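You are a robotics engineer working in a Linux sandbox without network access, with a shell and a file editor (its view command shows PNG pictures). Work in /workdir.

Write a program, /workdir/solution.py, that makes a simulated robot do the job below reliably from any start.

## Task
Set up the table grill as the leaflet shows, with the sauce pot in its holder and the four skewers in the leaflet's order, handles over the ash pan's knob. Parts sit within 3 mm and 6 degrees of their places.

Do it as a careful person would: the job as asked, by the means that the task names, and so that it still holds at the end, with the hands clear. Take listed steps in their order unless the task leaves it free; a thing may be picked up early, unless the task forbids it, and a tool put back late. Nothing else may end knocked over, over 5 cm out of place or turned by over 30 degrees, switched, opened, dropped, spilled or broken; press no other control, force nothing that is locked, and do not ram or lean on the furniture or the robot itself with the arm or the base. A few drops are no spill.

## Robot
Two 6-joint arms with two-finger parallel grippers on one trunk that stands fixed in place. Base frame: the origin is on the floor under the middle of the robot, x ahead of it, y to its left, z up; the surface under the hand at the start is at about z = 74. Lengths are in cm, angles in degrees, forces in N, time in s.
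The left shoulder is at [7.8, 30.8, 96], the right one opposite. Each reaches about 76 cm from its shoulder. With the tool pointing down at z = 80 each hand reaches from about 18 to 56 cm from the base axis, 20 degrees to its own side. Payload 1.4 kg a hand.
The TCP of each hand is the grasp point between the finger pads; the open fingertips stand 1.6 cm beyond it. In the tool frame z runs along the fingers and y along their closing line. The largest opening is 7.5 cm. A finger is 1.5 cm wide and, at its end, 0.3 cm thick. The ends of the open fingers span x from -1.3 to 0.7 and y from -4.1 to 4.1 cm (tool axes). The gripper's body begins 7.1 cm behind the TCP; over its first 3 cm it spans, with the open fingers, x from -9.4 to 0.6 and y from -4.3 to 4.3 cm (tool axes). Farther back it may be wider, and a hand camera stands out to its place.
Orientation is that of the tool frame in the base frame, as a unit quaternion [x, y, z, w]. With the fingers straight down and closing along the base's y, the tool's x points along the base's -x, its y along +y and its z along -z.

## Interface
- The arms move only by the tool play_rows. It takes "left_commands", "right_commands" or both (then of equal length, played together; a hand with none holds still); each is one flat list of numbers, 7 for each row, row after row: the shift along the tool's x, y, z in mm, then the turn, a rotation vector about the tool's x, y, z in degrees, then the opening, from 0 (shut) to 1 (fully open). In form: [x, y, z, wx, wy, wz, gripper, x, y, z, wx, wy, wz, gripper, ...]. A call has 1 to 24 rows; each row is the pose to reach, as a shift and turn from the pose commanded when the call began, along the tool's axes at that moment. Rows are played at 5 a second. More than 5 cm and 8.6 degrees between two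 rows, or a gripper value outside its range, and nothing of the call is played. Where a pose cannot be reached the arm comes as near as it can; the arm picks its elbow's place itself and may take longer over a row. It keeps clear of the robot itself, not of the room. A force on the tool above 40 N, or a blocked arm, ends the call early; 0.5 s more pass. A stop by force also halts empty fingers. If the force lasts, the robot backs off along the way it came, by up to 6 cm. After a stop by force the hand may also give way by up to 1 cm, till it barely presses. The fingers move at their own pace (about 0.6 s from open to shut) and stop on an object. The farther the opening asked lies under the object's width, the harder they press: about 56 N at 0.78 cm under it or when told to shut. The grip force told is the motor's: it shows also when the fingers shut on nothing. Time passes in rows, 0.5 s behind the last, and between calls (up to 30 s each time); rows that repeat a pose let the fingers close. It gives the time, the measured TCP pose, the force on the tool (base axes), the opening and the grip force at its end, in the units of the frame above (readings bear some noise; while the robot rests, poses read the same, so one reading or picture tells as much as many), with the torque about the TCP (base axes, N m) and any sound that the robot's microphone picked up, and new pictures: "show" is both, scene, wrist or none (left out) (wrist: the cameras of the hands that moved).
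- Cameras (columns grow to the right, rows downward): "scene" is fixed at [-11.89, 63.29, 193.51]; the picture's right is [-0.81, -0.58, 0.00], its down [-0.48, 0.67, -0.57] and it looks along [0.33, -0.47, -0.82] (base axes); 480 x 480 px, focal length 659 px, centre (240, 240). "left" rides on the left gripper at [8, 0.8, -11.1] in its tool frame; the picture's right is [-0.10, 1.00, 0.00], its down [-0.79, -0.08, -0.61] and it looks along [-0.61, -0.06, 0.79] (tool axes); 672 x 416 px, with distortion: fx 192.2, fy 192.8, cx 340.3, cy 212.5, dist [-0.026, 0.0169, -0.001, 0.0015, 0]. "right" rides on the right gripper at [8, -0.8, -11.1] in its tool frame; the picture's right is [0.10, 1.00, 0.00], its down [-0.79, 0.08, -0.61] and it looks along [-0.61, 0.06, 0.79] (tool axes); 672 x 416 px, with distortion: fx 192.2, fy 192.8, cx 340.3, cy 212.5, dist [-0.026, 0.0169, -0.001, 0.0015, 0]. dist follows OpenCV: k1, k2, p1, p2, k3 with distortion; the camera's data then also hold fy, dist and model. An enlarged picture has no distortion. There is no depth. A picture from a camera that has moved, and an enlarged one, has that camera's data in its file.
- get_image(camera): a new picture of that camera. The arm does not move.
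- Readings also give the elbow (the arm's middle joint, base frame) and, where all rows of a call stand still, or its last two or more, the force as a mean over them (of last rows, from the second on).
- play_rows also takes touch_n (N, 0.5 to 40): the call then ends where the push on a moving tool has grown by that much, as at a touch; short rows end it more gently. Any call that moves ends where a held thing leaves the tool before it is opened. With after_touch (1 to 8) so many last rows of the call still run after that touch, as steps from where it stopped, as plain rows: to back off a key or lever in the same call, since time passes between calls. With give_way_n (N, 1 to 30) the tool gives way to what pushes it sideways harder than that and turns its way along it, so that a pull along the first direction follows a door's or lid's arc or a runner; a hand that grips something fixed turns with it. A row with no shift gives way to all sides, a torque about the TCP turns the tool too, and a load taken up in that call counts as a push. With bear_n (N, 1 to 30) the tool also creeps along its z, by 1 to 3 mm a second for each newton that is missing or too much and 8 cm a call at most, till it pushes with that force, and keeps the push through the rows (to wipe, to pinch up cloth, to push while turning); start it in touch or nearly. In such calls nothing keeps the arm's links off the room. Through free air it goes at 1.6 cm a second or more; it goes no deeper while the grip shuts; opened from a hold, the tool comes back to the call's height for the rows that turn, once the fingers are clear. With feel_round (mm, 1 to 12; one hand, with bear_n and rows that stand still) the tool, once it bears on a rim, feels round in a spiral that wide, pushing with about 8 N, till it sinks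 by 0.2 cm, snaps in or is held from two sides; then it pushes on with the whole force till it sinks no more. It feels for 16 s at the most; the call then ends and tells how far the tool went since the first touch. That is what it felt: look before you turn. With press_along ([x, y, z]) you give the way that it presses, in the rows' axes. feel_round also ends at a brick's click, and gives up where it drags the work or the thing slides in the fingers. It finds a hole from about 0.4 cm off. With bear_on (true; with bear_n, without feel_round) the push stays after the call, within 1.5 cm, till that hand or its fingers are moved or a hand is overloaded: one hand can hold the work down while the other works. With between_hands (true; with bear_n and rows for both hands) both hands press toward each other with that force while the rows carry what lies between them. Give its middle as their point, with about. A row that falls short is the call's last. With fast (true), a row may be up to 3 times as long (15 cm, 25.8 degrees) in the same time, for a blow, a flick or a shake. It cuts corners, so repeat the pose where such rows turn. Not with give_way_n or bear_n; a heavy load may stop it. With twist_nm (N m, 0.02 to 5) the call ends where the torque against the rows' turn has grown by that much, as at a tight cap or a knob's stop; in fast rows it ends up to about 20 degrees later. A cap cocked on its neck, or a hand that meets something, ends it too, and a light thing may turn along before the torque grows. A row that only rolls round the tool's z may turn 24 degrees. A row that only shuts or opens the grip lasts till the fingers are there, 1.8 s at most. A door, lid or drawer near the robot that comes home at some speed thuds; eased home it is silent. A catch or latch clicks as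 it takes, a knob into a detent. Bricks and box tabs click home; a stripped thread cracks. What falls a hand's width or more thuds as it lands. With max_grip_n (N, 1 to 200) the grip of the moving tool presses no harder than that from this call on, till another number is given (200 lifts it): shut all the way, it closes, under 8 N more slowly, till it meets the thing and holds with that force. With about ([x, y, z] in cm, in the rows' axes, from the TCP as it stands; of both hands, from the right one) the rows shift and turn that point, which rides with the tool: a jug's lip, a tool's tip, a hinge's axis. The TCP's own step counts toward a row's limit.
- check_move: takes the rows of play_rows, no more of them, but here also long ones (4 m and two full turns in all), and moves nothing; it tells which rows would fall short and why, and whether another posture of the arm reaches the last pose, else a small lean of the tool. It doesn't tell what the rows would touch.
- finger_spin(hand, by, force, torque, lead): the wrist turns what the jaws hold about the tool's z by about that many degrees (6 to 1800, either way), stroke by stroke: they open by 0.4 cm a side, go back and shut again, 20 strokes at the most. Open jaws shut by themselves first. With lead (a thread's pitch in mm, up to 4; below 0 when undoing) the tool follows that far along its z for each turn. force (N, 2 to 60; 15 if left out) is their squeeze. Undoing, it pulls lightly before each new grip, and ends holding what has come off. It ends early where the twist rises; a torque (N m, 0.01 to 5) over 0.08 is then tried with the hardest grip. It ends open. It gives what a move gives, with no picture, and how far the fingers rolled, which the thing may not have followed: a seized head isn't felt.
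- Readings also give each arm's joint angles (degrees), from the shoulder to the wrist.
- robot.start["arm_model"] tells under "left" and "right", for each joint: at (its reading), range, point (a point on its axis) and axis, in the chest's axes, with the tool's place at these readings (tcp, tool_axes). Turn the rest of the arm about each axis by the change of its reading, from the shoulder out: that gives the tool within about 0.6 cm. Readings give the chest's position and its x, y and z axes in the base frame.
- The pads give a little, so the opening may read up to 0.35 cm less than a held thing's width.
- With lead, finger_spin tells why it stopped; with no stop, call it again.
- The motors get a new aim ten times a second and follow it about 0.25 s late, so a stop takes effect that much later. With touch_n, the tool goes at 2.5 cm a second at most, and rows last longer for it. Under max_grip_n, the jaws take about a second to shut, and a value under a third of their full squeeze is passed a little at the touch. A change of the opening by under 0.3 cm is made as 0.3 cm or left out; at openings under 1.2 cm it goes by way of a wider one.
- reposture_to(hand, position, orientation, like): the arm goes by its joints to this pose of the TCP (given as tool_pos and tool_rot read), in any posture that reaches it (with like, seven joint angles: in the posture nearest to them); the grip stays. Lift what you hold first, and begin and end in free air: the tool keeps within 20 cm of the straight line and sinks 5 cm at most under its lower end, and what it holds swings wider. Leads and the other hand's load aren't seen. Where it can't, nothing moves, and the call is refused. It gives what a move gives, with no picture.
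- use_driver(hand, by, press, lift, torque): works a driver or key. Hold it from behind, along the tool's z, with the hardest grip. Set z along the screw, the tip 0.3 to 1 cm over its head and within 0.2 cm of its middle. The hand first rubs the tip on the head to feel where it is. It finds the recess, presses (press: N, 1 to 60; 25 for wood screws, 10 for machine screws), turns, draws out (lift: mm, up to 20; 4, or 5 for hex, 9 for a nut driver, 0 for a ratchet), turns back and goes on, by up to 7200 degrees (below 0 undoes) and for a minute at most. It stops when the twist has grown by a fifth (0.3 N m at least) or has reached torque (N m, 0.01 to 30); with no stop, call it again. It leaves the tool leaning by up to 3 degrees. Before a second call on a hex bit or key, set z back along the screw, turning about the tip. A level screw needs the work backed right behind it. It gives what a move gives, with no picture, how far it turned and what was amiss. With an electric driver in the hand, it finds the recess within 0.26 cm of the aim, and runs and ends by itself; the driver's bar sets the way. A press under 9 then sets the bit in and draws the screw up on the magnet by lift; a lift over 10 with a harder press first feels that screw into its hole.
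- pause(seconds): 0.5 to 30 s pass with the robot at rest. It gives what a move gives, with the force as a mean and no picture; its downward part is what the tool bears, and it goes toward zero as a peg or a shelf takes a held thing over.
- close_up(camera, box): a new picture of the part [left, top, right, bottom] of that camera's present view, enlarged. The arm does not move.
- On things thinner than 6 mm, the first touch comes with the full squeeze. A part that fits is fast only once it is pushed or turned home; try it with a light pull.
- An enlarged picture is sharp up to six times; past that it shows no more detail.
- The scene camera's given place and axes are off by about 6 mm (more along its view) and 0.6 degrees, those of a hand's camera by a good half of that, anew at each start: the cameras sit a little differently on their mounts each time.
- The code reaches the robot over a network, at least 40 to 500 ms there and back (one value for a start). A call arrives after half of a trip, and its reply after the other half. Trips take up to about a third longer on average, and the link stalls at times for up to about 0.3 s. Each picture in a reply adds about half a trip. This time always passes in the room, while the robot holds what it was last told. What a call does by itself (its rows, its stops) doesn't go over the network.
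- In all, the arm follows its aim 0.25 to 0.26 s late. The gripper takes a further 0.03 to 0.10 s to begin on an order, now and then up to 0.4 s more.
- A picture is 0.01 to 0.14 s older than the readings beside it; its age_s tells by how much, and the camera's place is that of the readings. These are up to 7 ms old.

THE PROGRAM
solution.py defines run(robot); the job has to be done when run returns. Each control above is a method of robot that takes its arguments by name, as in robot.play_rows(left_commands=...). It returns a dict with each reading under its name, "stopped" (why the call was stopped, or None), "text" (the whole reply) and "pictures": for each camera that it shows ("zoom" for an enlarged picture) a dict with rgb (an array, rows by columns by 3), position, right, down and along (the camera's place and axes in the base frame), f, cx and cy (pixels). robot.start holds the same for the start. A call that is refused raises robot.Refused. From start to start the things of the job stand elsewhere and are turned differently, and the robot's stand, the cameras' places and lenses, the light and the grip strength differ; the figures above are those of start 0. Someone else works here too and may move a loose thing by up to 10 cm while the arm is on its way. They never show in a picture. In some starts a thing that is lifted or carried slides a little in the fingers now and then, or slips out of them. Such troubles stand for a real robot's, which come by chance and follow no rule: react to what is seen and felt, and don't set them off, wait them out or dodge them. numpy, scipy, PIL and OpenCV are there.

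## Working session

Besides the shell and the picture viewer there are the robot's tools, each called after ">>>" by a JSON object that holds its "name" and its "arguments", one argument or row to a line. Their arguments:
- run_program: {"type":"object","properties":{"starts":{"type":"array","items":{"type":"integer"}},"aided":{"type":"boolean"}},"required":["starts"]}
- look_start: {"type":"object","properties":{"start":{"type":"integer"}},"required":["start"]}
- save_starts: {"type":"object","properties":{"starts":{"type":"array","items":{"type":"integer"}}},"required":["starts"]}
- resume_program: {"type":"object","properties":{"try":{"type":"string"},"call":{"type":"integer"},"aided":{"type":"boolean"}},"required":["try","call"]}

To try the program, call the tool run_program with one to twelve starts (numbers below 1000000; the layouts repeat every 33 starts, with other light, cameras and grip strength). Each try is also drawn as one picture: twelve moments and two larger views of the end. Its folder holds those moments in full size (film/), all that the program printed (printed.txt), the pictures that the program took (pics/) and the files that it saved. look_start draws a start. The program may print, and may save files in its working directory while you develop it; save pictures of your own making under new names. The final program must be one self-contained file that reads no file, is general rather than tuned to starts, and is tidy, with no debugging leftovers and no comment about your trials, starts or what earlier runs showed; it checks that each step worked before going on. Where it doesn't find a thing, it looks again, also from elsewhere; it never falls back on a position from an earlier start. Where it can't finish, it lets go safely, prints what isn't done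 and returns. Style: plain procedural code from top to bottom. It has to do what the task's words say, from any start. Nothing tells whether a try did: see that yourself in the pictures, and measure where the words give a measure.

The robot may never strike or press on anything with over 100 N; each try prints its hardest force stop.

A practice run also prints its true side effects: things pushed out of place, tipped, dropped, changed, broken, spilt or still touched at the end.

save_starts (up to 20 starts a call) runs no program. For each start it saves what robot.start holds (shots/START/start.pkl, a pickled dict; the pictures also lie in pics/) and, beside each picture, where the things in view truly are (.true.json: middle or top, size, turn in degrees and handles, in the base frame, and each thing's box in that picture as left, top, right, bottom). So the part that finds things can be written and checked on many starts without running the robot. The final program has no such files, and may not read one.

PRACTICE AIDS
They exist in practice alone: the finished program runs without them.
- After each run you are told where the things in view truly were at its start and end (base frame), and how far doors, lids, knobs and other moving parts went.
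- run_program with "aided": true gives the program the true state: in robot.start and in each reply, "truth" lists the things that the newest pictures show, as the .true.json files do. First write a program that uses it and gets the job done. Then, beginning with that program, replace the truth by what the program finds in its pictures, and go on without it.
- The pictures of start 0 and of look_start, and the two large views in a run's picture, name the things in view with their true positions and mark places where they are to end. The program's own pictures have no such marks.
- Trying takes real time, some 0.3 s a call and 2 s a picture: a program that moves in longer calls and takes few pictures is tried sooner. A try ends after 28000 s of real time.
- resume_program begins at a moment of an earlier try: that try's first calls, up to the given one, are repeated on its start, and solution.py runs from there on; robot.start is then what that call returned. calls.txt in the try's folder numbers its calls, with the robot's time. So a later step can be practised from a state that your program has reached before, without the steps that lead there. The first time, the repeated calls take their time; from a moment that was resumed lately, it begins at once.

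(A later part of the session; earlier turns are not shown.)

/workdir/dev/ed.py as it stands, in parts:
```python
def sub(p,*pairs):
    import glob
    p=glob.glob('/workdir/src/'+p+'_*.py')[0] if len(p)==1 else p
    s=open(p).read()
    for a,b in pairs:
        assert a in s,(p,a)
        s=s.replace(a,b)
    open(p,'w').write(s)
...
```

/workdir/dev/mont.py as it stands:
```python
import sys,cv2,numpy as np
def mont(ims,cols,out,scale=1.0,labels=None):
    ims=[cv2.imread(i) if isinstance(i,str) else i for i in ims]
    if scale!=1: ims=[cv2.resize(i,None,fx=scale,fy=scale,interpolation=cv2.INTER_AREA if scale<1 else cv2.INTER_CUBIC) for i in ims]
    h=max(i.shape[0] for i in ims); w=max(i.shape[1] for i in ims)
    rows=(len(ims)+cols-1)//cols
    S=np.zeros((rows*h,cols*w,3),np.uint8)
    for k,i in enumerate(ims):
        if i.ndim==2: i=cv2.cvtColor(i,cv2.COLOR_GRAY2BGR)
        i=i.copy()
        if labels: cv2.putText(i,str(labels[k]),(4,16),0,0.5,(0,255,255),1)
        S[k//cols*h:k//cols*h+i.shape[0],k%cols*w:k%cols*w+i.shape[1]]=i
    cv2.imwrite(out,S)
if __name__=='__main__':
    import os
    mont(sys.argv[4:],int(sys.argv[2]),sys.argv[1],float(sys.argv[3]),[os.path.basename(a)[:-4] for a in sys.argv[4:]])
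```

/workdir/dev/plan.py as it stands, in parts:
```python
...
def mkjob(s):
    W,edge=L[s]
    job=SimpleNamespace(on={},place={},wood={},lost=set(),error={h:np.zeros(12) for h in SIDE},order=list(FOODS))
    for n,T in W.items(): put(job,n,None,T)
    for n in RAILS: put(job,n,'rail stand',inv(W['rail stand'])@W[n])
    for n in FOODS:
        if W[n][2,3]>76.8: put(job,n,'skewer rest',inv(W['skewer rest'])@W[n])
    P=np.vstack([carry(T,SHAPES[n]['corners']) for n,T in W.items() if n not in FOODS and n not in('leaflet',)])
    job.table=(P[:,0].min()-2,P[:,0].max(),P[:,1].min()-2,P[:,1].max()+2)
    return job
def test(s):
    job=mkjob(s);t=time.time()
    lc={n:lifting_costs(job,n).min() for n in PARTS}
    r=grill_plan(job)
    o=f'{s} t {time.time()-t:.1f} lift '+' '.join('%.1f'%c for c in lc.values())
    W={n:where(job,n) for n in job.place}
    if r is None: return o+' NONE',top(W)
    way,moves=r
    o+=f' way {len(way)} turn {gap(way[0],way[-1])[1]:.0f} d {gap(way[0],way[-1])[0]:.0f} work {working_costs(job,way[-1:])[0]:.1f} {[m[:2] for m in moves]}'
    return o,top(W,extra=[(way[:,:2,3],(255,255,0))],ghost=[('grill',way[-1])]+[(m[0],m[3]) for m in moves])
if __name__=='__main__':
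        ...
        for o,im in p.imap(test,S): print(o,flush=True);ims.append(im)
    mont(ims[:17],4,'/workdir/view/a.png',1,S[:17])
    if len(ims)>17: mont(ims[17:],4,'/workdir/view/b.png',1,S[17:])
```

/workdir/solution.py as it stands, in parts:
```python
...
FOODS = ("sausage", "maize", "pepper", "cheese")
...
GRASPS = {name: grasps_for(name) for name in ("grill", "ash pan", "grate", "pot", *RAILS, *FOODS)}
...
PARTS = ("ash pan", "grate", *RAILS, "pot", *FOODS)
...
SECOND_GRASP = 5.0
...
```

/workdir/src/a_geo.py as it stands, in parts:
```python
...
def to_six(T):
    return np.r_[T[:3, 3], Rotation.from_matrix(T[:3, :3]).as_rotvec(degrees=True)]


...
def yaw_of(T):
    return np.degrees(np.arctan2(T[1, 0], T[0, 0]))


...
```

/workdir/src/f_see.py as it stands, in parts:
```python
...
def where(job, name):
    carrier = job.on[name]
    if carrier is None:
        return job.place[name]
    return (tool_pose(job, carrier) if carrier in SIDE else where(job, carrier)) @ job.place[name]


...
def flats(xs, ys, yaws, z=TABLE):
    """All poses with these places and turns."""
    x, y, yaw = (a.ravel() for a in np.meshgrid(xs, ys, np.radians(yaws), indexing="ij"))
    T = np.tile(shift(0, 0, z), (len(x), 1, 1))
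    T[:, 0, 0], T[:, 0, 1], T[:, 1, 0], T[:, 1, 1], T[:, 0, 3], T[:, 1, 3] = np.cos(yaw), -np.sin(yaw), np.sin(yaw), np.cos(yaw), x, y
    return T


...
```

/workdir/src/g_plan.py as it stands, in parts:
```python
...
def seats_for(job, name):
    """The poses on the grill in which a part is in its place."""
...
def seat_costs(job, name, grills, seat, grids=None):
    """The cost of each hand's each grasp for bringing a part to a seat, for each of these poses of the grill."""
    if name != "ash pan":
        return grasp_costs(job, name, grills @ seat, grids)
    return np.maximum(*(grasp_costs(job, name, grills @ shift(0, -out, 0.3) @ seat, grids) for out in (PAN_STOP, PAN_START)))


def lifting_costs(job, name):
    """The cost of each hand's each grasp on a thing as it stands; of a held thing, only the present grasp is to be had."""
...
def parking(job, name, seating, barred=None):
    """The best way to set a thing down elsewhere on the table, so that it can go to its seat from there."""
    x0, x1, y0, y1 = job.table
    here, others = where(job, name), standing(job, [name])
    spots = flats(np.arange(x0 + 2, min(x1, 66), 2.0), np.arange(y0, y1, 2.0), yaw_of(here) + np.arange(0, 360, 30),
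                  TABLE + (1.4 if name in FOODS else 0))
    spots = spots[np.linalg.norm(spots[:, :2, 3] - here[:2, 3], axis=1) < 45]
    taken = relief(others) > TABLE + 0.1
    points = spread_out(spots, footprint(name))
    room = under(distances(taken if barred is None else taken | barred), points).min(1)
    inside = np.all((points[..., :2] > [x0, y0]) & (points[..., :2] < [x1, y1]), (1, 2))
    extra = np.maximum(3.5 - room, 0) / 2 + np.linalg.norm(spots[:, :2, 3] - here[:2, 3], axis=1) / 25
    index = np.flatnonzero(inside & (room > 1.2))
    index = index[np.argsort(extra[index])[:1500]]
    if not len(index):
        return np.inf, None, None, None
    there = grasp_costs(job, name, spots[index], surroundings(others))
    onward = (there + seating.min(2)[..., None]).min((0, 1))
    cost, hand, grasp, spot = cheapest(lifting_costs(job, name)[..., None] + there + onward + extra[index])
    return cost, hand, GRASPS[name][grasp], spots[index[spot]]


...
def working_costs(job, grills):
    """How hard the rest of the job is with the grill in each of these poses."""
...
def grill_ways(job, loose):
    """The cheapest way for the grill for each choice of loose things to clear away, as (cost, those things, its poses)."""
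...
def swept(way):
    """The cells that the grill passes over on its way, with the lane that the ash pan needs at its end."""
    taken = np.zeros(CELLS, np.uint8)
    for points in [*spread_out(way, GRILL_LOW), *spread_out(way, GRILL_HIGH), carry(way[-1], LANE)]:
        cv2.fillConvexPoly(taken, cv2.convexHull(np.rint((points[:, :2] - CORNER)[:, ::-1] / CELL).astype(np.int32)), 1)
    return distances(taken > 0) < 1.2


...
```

```bash
cd /workdir/dev; python3 - <<'E'
s=open('plan.py').read()
s=s.replace("order=list(FOODS))\n","order=list(FOODS),unsure=set(),grasp={},placings=dict.fromkeys(PARTS,0))\n    job.setbacks={name: np.zeros((2, len(g))) for name, g in GRASPS.items()}\n")
open('plan.py','w').write(s)
E
cat base.py ed.py top.py; time OMP_NUM_THREADS=1 python3 plan.py
```

```text
import pickle,sys,time,json,glob
sys.path.insert(0,'/workdir/dev')
from mont import mont
def use(*names):
    for n in names:
        f=glob.glob(f'/workdir/src/{n}_*.py')[0]
        exec(compile(open(f).read(),f,'exec'),sys._getframe(1).f_globals)
import numpy as np, cv2
np.set_printoptions(precision=2,suppress=True,linewidth=200)
def sub(p,*pairs):
    import glob
    p=glob.glob('/workdir/src/'+p+'_*.py')[0] if len(p)==1 else p
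    s=open(p).read()
    for a,b in pairs:
        assert a in s,(p,a)
        s=s.replace(a,b)
    open(p,'w').write(s)
def cut(p,a,b,new):
    import glob
    p=glob.glob('/workdir/src/'+p+'_*.py')[0]
    s=open(p).read();i=s.index(a);j=s.index(b,i+1) if b else len(s)
    open(p,'w').write(s[:i]+new+s[j:])
from mot1 import *
COL={'red':(40,40,200),'black':(40,40,40),'steel':(190,170,150),'brown':(40,70,120),'mirror':(200,200,200),'blue':(200,80,20),'handle':(60,90,190),'yellow':(0,210,240),'cream':(200,235,245),'green':(40,130,40),'paper':(255,255,255)}
def top(W,k=3.0,extra=(),ghost=()):
    im=np.full((int(85*k),int(150*k),3),(140,175,205),np.uint8)
    px=lambda p:(np.c_[65-p[:,1],95-p[:,0]]*k*16).astype(np.int32)
    for n,T in sorted(W.items(),key=lambda x:x[1][2,3]):
        if n not in SHAPES: continue
        for c,s in SHAPES[n]['parts']:
            cv2.fillConvexPoly(im,cv2.convexHull(px(carry(T,s.reshape(-1,3)))),COL[c],cv2.LINE_AA,4)
        if n=='grill': cv2.polylines(im,[px(carry(T,[(-7,-7,0),(7,-7,0)]))],False,(0,255,0),2,cv2.LINE_AA,4)
    for n,T in ghost:
        for c,s in SHAPES[n]['parts']:
            cv2.polylines(im,[cv2.convexHull(px(carry(T,s.reshape(-1,3))))],True,(255,0,255),1,cv2.LINE_AA,4)
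        if n=='grill': cv2.polylines(im,[px(carry(T,[(-7,-7,0),(7,-7,0)]))],False,(0,255,0),2,cv2.LINE_AA,4)
    for P,c in extra: cv2.polylines(im,[px(np.array(P,float))],False,c,1,cv2.LINE_AA,4)
    for s in(-1,1): cv2.circle(im,tuple(px(np.array([[6.,30*s]]))[0]),int(50*k*16),(255,255,255),1,cv2.LINE_AA,4)
    return im
if __name__=='__main__':
    S=[1,2,3,4,6,7,9,11,12,13,14,17,19,22,23,24,27,29,30,15]
    mont([top(start_truth(s)) for s in S],4,'/workdir/view/a.png',1,S)
0 t 2.5 lift 0.0 1.0 0.0 0.0 0.0 0.0 0.0 0.0 0.0 way 3 turn 20 d 4 work 6.7 [('pot', 'left')]
1 t 2.1 lift 0.0 0.6 0.2 0.1 0.0 0.0 0.0 0.0 0.0 way 1 turn 0 d 0 work 10.6 [('pot', 'right')]
2 t 1.4 lift 0.0 inf 0.0 0.0 0.0 0.0 0.0 0.2 0.0 way 5 turn 40 d 9 work 11.0 []
3 t 2.5 lift 0.0 0.2 0.0 0.0 0.0 0.0 0.0 0.0 0.0 way 5 turn 40 d 9 work 6.5 [('pot', 'right')]
4 t 1.9 lift 0.0 0.7 0.0 0.1 0.0 0.0 0.0 0.0 0.0 way 14 turn 120 d 9 work 8.1 [('pot', 'right')]
5 t 2.2 lift 0.0 0.5 0.0 0.0 0.0 0.0 0.0 0.0 0.0 way 1 turn 0 d 0 work 6.3 [('pot', 'right')]
6 t 1.8 lift 0.0 0.9 0.0 0.0 0.0 0.0 0.0 0.0 0.0 way 5 turn 40 d 9 work 6.3 [('ash pan', 'left')]
7 t 2.1 lift 0.0 0.8 0.2 0.2 0.0 0.0 0.0 0.0 0.0 way 17 turn 160 d 13 work 6.6 [('pot', 'right')]
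8 t 1.7 lift 0.0 0.3 0.0 0.1 0.0 0.0 0.0 0.0 0.0 way 14 turn 120 d 0 work 6.5 []
9 t 2.1 lift 0.0 0.6 0.4 0.4 0.0 0.0 0.0 0.0 0.0 way 3 turn 20 d 4 work 8.4 [('pot', 'right')]
10 t 1.9 lift 0.0 inf 0.2 0.3 0.0 0.0 0.0 0.0 0.0 way 5 turn 20 d 9 work 11.1 [('pot', 'right')]
11 t 1.6 lift 4.1 inf 0.2 0.2 0.0 0.0 0.1 0.0 0.0 way 8 turn 60 d 6 work 15.6 [('pot', 'right')]
12 t 2.1 lift 0.0 0.5 0.0 0.0 0.0 0.0 1.7 0.0 0.0 way 15 turn 140 d 9 work 11.7 [('pot', 'left')]
13 t 1.8 lift 0.0 0.7 0.4 0.2 0.0 0.0 0.0 0.0 0.0 way 9 turn 80 d 8 work 4.5 [('ash pan', 'left')]
14 t 1.8 lift 0.0 inf 0.2 0.2 0.2 0.0 0.0 0.0 0.0 way 19 turn 180 d 14 work 10.5 [('pot', 'right')]
15 t 2.6 lift 0.0 0.2 0.0 0.0 0.0 0.0 1.0 0.0 0.0 way 3 turn 20 d 6 work 4.6 [('pot', 'right'), ('maize', 'right')]
16 t 2.3 lift 0.2 0.7 0.0 0.0 0.0 0.0 0.0 0.0 0.0 way 1 turn 0 d 0 work 9.9 [('pot', 'left')]
17 t 1.8 lift 0.0 0.5 0.0 0.0 0.0 0.0 0.3 0.0 0.0 way 13 turn 120 d 13 work 4.0 [('ash pan', 'left')]
18 t 2.1 lift 0.0 0.0 0.0 0.0 0.0 0.0 0.0 0.0 0.0 way 9 turn 60 d 12 work 8.0 [('pot', 'left')]
19 t 1.4 lift 0.9 0.5 0.2 0.0 0.0 0.0 0.0 0.0 0.0 way 7 turn 60 d 9 work 8.2 [('ash pan', 'left')]
20 t 2.8 lift 0.0 0.9 0.4 0.4 0.0 0.0 0.0 0.0 0.0 NONE
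21 t 1.3 lift 0.2 inf 0.0 0.0 0.7 0.0 0.0 0.0 0.0 way 3 turn 20 d 6 work 11.6 [('ash pan', 'left')]
22 t 1.8 lift 0.0 inf 0.0 0.0 0.2 0.0 0.0 0.2 0.0 way 15 turn 140 d 12 work 10.9 [('pot', 'right')]
23 t 2.8 lift 0.0 0.5 0.0 0.0 0.0 0.0 0.2 0.0 0.0 way 11 turn 100 d 6 work 8.9 []
24 t 2.8 lift 0.0 0.5 0.2 0.1 0.0 0.0 0.0 0.0 0.0 NONE
25 t 1.6 lift 0.0 0.9 0.0 0.0 0.0 0.0 0.0 0.0 0.0 way 3 turn 0 d 6 work 5.5 []
26 t 1.3 lift 0.5 inf 0.2 0.2 0.0 0.0 0.0 0.1 0.0 way 5 turn 20 d 9 work 14.1 []
27 t 1.7 lift 0.0 0.2 0.0 0.0 0.0 0.0 0.0 0.0 0.0 way 16 turn 140 d 8 work 6.9 []
28 t 2.2 lift 0.0 1.0 0.2 0.2 0.0 0.0 inf 0.0 0.0 way 1 turn 0 d 0 work 16.3 [('pot', 'right')]
29 t 3.2 lift 0.0 0.5 0.0 0.0 0.0 0.0 0.0 0.0 0.0 way 5 turn 20 d 9 work 9.5 [('pot', 'right'), ('maize', 'right')]
30 t 1.6 lift 0.0 0.3 0.0 0.0 0.7 0.0 0.0 0.0 0.0 way 5 turn 40 d 0 work 6.7 []
31 t 2.0 lift 0.0 inf 0.2 0.2 0.0 0.2 0.0 0.2 0.0 way 5 turn 0 d 9 work 10.3 [('pot', 'right')]
32 t 1.9 lift 0.0 inf 0.2 0.0 0.0 0.0 0.0 0.0 0.0 way 1 turn 0 d 0 work 12.7 [('pot', 'left')]
real	0m44.242s
user	1m25.846s
sys	0m0.804s
```

```bash
cd /workdir/dev; sed -i 's/top(W)$/top(W,4.5)/; s/top(W,extra/top(W,4.5,extra/' plan.py; sed -i "s/mont(ims\[:17\],4,/mont(ims[:17],2 if len(S)<7 else 4,/" plan.py; OMP_NUM_THREADS=1 python3 plan.py 20 24 28 11 26 12
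```

```text
20 t 3.0 lift 0.0 0.9 0.4 0.4 0.0 0.0 0.0 0.0 0.0 NONE
24 t 3.1 lift 0.0 0.5 0.2 0.1 0.0 0.0 0.0 0.0 0.0 NONE
28 t 2.3 lift 0.0 1.0 0.2 0.2 0.0 0.0 inf 0.0 0.0 way 1 turn 0 d 0 work 16.3 [('pot', 'right')]
11 t 1.8 lift 4.1 inf 0.2 0.2 0.0 0.0 0.1 0.0 0.0 way 8 turn 60 d 6 work 15.6 [('pot', 'right')]
26 t 1.3 lift 0.5 inf 0.2 0.2 0.0 0.0 0.0 0.1 0.0 way 5 turn 20 d 9 work 14.1 []
12 t 2.1 lift 0.0 0.5 0.0 0.0 0.0 0.0 1.7 0.0 0.0 way 15 turn 140 d 9 work 11.7 [('pot', 'left')]
```

View /workdir/view/a.png

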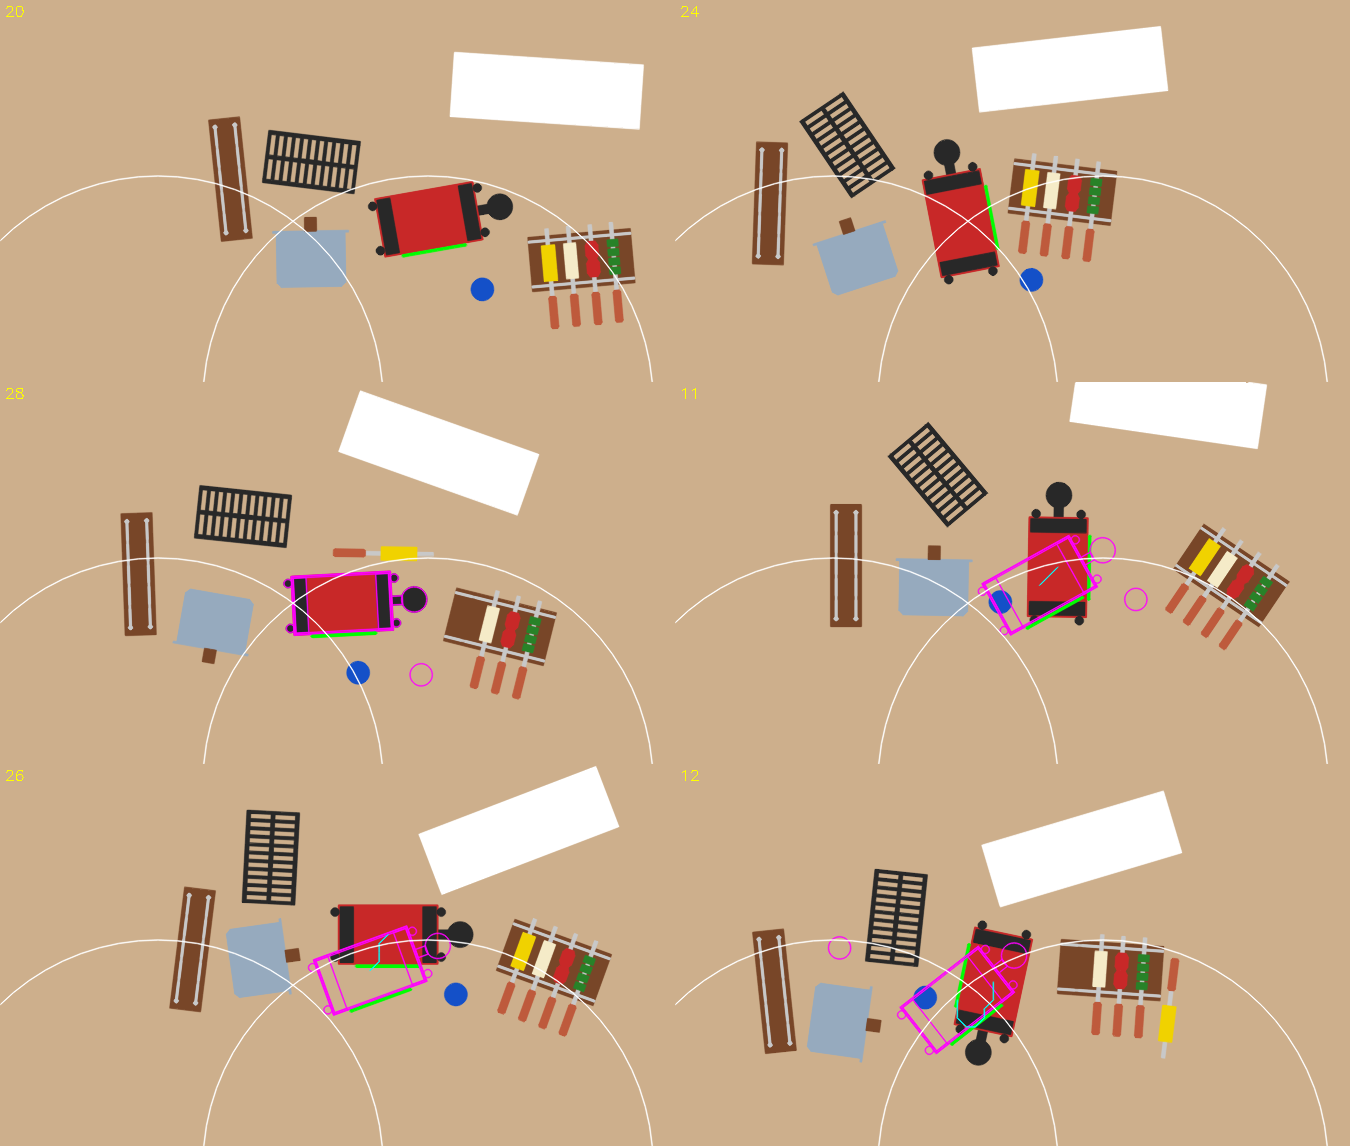

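```bash
cd /workdir/dev; cat > t.py <<'E'
from plan import *
for s in (20,24):
    job=mkjob(s)
    print(s,job.table,{n:(where(job,n)[:2,3],round(yaw_of(where(job,n)))) for n in ('grill','pot','ash pan')})
    loose = [name for name in PARTS if job.on[name] is None and name not in job.lost and np.isfinite(lifting_costs(job, name).min())]
    for c,cl,way in grill_ways(job,loose):
        print('%.1f'%c,cl,len(way),to_six(way[-1]))
        for name in cl:
            seating = np.concatenate([seat_costs(job, name, way[-1:], seat) for seat in seats_for(job, name)], 2)
            print('   ',name,parking(job, name, np.where(np.isfinite(seating), seating, 3 * SECOND_GRASP), swept(way))[:2])
E
python3 t.py
```

```text
20 (np.float64(26.337614185679175), np.float64(69.08144236258171), np.float64(-77.95963012077002), np.float64(20.69250869836545)) {'grill': (array([ 46.37, -30.2 ]), -80), 'pot': (array([ 30.8, -42.1]), 153), 'ash pan': (array([43.45, -3.92]), 91)}
15.4 ('ash pan',) 7 [ 42.37 -18.2   74.     0.     0.   -60.  ]
    ash pan (inf, None)
17.9 ('ash pan', 'pot') 7 [ 42.37 -18.2   74.     0.     0.   -60.  ]
    ash pan (inf, None)
    pot (np.float64(0.0766501123533186), 'right')
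19.4 ('ash pan', 'grate') 7 [ 42.37 -18.2   74.     0.     0.   -60.  ]
    ash pan (inf, None)
    grate (np.float64(4.134642485918493), 'right')
21.9 ('ash pan', 'grate', 'pot') 7 [ 42.37 -18.2   74.     0.     0.   -60.  ]
    ash pan (inf, None)
    grate (np.float64(4.134642485918493), 'right')
    pot (np.float64(0.0766501123533186), 'right')
24 (np.float64(27.6596659410077), np.float64(74.59950208019175), np.float64(-35.02639126610913), np.float64(49.86907201734869)) {'grill': (array([45.51,  1.62]), 11), 'pot': (array([ 32.9, -14.1]), -120), 'ash pan': (array([43.13, 26.31]), 108)}
15.2 ('ash pan',) 7 [ 41.51   9.62  74.     0.     0.   -49.  ]
    ash pan (inf, None)
17.7 ('ash pan', 'pot') 7 [ 41.51   9.62  74.     0.     0.   -49.  ]
    ash pan (inf, None)
    pot (np.float64(1.1271357977613299), 'right')
19.2 ('ash pan', 'grate') 7 [ 41.51   9.62  74.     0.     0.   -49.  ]
    ash pan (inf, None)
    grate (np.float64(1.7376675556500698), 'left')
21.7 ('ash pan', 'grate', 'pot') 7 [ 41.51   9.62  74.     0.     0.   -49.  ]
    ash pan (inf, None)
    grate (np.float64(1.7376675556500698), 'left')
    pot (np.float64(1.1271357977613299), 'right')
22.9 ('grate',) 21 [  45.51    5.62   74.     -0.     -0.   -149.  ]
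    grate (inf, None)
25.3 ('grate', 'pot') 22 [  41.51    1.62   74.     -0.     -0.   -149.  ]
    grate (inf, None)
    pot (np.float64(0.1271357977613299), 'right')
```

```bash
cd /workdir/dev; ls ../shots | tr '\n' ' '; cat mont.py; python3 - <<'E'
from base import *
ims=[cv2.imread(f'/workdir/shots/{s}/pics/000_scene.png') for s in (20,24,28,11,26,12)]
mont(ims,3,'/workdir/view/a.png',1,[20,24,28,11,26,12])
E
```

```text
0 1 10 11 12 13 14 15 16 17 18 19 2 20 21 22 23 24 25 26 27 28 29 3 30 31 32 4 5 6 7 8 9 import sys,cv2,numpy as np
def mont(ims,cols,out,scale=1.0,labels=None):
    ims=[cv2.imread(i) if isinstance(i,str) else i for i in ims]
    if scale!=1: ims=[cv2.resize(i,None,fx=scale,fy=scale,interpolation=cv2.INTER_AREA if scale<1 else cv2.INTER_CUBIC) for i in ims]
    h=max(i.shape[0] for i in ims); w=max(i.shape[1] for i in ims)
    rows=(len(ims)+cols-1)//cols
    S=np.zeros((rows*h,cols*w,3),np.uint8)
    for k,i in enumerate(ims):
        if i.ndim==2: i=cv2.cvtColor(i,cv2.COLOR_GRAY2BGR)
        i=i.copy()
        if labels: cv2.putText(i,str(labels[k]),(4,16),0,0.5,(0,255,255),1)
        S[k//cols*h:k//cols*h+i.shape[0],k%cols*w:k%cols*w+i.shape[1]]=i
    cv2.imwrite(out,S)
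if __name__=='__main__':
    import os
    mont(sys.argv[4:],int(sys.argv[2]),sys.argv[1],float(sys.argv[3]),[os.path.basename(a)[:-4] for a in sys.argv[4:]])
```

View /workdir/view/a.png

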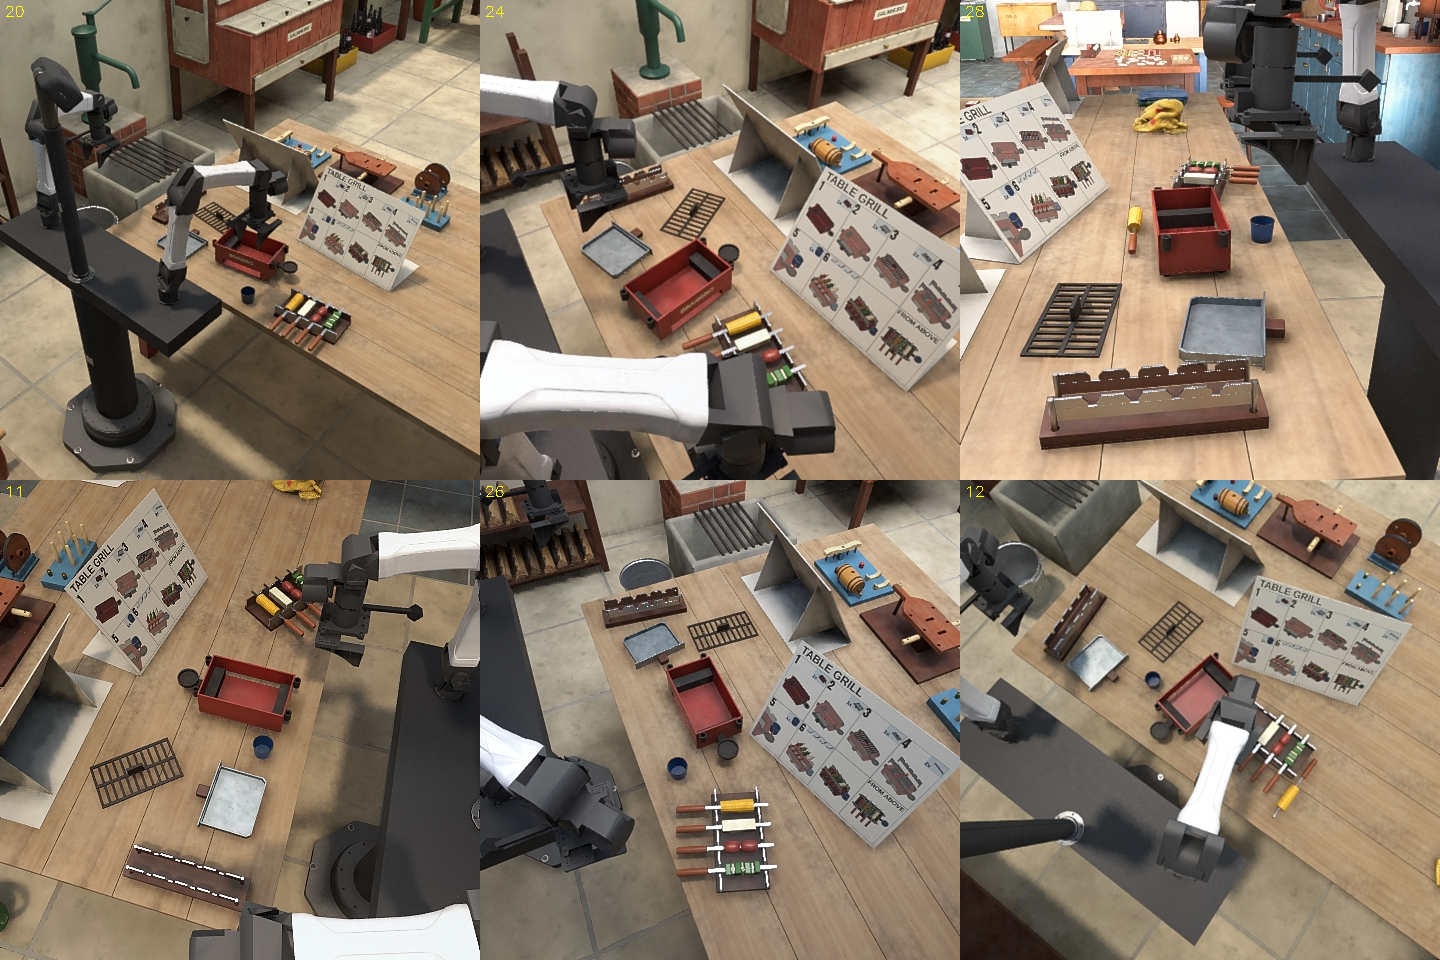

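```bash
cd /workdir/dev; cat > t.py <<'E'
from plan import *
for s in (20,24):
    job=mkjob(s);here=where(job,'grill')
    for yaw in range(-150,1,20):
        G=flats(np.arange(38,58,3.),np.arange(-40,20,4.),[yaw])
        w=working_costs(job,G).reshape(7,-1)
        p=seat_costs(job,'ash pan',G,seats_for(job,'ash pan')[0]).min((0,1)).reshape(7,-1)
        if np.isfinite(w).any() and s==20:
            print(s,yaw,'  y',np.arange(-40,20,4))
            for i in range(7): print(38+3*i,' '.join('%4.0f'%v if np.isfinite(v) else '   .' if np.isfinite(q) else '   p' for v,q in zip(w[i],p[i])))
E
python3 t.py
```

```text
20 -150   y [-40 -36 -32 -28 -24 -20 -16 -12  -8  -4   0   4   8  12  16]
38    .    .    .    .    .    .    .    .    .    .   18   24   35   39   39
41    .    .    .    .    .    .    .    .    .    .   17   20   27   35   39
44    .    .    .    .    .    .    .    .    .    .    .   25   27   39   38
47    .    .    .    .    .    .    .    .    .    .    .   26   39   39   39
50    .    .    .    .    .    .    .    .    .    .    .   38   36   39   40
53    .    .    .    .    .    .    .    .    .    .    .    .   37   40   42
56    .    .    .    .    .    .    .    .    .    .    .    .    .   44   43
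20 -130   y [-40 -36 -32 -28 -24 -20 -16 -12  -8  -4   0   4   8  12  16]
38    .    .    .    .    .    .    .    .    .    .    .    .    .    p    .
41    .    .    .    .    .    .    .    .    .    .    .    .   25   27   34
44    .    .    .    .    .    .    .    .    .    .    .    .   27   34   34
47    .    .    .    .    .    .    .    .    .    .    .    .    .   34   34
50    .    .    .    .    .    .    .    .    .    .    .    .    .    .   35
53    .    .    .    .    .    .    .    .    .    .    .    .    .    .    .
56    .    .    .    .    .    .    .    .    .    .    .    .    .    .    .
20 -110   y [-40 -36 -32 -28 -24 -20 -16 -12  -8  -4   0   4   8  12  16]
38    p    p    p    p    p    p    p    p    p    p    p    p    p    p    p
41    p    p    .    .    .    .    .    .    .    .    .    .    .    .    p
44    .    .    .    .    .    .    .    .    .    .    .   22   27   30   36
47    .    .    .    .    .    .    .    .    .    .    .    .    .    .    .
50    .    .    .    .    .    .    .    .    .    .    .    .    .    .    .
53    .    .    .    .    .    .    .    .    .    .    .    .    .    .    .
56    .    .    .    .    .    .    .    .    .    .    .    .    .    .    .
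20 -90   y [-40 -36 -32 -28 -24 -20 -16 -12  -8  -4   0   4   8  12  16]
38    p    p    p    p    p    p    p    p    p    p    p    p    p    p    p
41    .    p    p    p    p    .   15   13   13   13   14   21   22   30   34
44    .    .    .    .    .    .    .   14   13   13   21   21   23   31   39
47    .    .    .    .    .    .    .    .   12   14   19   20   28   32   38
50    .    .    .    .    .    .    .    .    .    .   24   30   32   39   39
53    .    .    .    .    .    .    .    .    .    .    .    .    .    .    .
56    .    .    .    .    .    .    .    .    .    .    .    .    .    .    .
20 -70   y [-40 -36 -32 -28 -24 -20 -16 -12  -8  -4   0   4   8  12  16]
38    p    p    p    p    p    p    p    p    p    p    p    p    p    p    p
41    .    .    .    .    p    p    p    .    .    .    .    .    .    .    .
44    .    .    .    .    .    6    5    5    4    5   10   19   21   30   38
47    .    .    .    .    .    8    6    5    5    5    9   20   29   31   39
50    .    .    .    .    .    .    8    7    7    9   17   26   32   40   45
53    .    .    .    .    .    .    .    .   11   20   27   31   46   47   47
56    .    .    .    .    .    .    .    .    .    .   43   43   45   49   51
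20 -50   y [-40 -36 -32 -28 -24 -20 -16 -12  -8  -4   0   4   8  12  16]
38    .    .    .    .    .    .    .    p    .    .    .    .    .    .    .
41    .    .    .    .    7    5    4    4    3    3    4    5    9   19   38
44    .    .    .    .    7    6    5    5    5    4    5    8   18   34   39
47    .    .    .    .    9    8    6    6    5    6    8   12   39   39   41
50    .    .    .    .    .    9    9    7    7    9   12   34   40   40   45
53    .    .    .    .    .    .   11   11   11   13   24   41   41    .   53
56    .    .    .    .    .    .    .   14   15   18   42    .    .    .    .
20 -30   y [-40 -36 -32 -28 -24 -20 -16 -12  -8  -4   0   4   8  12  16]
38    .    .    .    .    .    6    4    4    3    4    4    5    7   11   29
41    .    .    .    .    .    6    5    5    5    4    5    6    9   14   39
44    .    .    .    .    .    7    6    6    5    5    6    9   12   18   42
47    .    .    .    .    .    .    8    6    6    7    9   10   13   43   45
50    .    .    .    .    .    .    9   10    9   10   11   13    .   46   50
53    .    .    .    .    .    .   13   11   11   13    .    .    .    .    .
56    .    .    .    .    .    .    .    .    .    .    .    .    .    .    .
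20 -10   y [-40 -36 -32 -28 -24 -20 -16 -12  -8  -4   0   4   8  12  16]
38    .    .    .    .    .    .    7    5    5    4    5    6    8   10   15
41    .    .    .    .    .    .    7    5    5    6    6    8    9   14   22
44    .    .    .    .    .    .    .    8    6    8    8    9   14   22   33
47    .    .    .    .    .    .    .   10    9    9   10   18   16   26   41
50    .    .    .    .    .    .    .   11   11    .    .    .    .   36   48
53    .    .    .    .    .    .    .    .    .    .    .    .    .    .    .
56    .    .    .    .    .    .    .    .    .    .    .    .    .    .    .
```

```bash
cd /workdir/dev; python3 - <<'E'
from ed import *
sub('g',("""    spots = flats(np.arange(x0 + 2, min(x1, 66), 2.0), np.arange(y0, y1, 2.0), yaw_of(here) + np.arange(0, 360, 30),""",
"""    spots = flats(np.arange(x0, min(x1, 66), 1.5), np.arange(y0, y1, 1.5), yaw_of(here) + np.arange(0, 360, 20),"""),
("""    inside = np.all((points[..., :2] > [x0, y0]) & (points[..., :2] < [x1, y1]), (1, 2))
    extra = np.maximum(3.5 - room, 0) / 2 + np.linalg.norm(spots[:, :2, 3] - here[:2, 3], axis=1) / 25
    index = np.flatnonzero(inside & (room > 1.2))
""","""    overhang = np.maximum([x0, y0] - points[..., :2], points[..., :2] - [x1, y1]).max((1, 2)).clip(0)
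    extra = np.maximum(3.5 - room, 0) / 2 + overhang / 2 + np.linalg.norm(spots[:, :2, 3] - here[:2, 3], axis=1) / 25
    index = np.flatnonzero((overhang <= (3 if name in ("ash pan", "grate") else 0)) & (room > 1.2))
"""))
E
OMP_NUM_THREADS=1 python3 plan.py 20 24 6 13 17 19
```

```text
20 t 1.7 lift 0.0 0.9 0.4 0.4 0.0 0.0 0.0 0.0 0.0 way 7 turn 20 d 13 work 4.9 [('ash pan', 'right')]
24 t 1.6 lift 0.0 0.5 0.2 0.1 0.0 0.0 0.0 0.0 0.0 way 7 turn 60 d 9 work 4.4 [('ash pan', 'left')]
6 t 2.0 lift 0.0 0.9 0.0 0.0 0.0 0.0 0.0 0.0 0.0 way 5 turn 40 d 9 work 6.3 [('ash pan', 'right')]
13 t 2.0 lift 0.0 0.7 0.4 0.2 0.0 0.0 0.0 0.0 0.0 way 9 turn 80 d 8 work 4.5 [('ash pan', 'left')]
17 t 1.9 lift 0.0 0.5 0.0 0.0 0.0 0.0 0.3 0.0 0.0 way 13 turn 120 d 13 work 4.0 [('ash pan', 'left')]
19 t 1.6 lift 0.9 0.5 0.2 0.0 0.0 0.0 0.0 0.0 0.0 way 7 turn 60 d 9 work 8.2 [('ash pan', 'left')]
```

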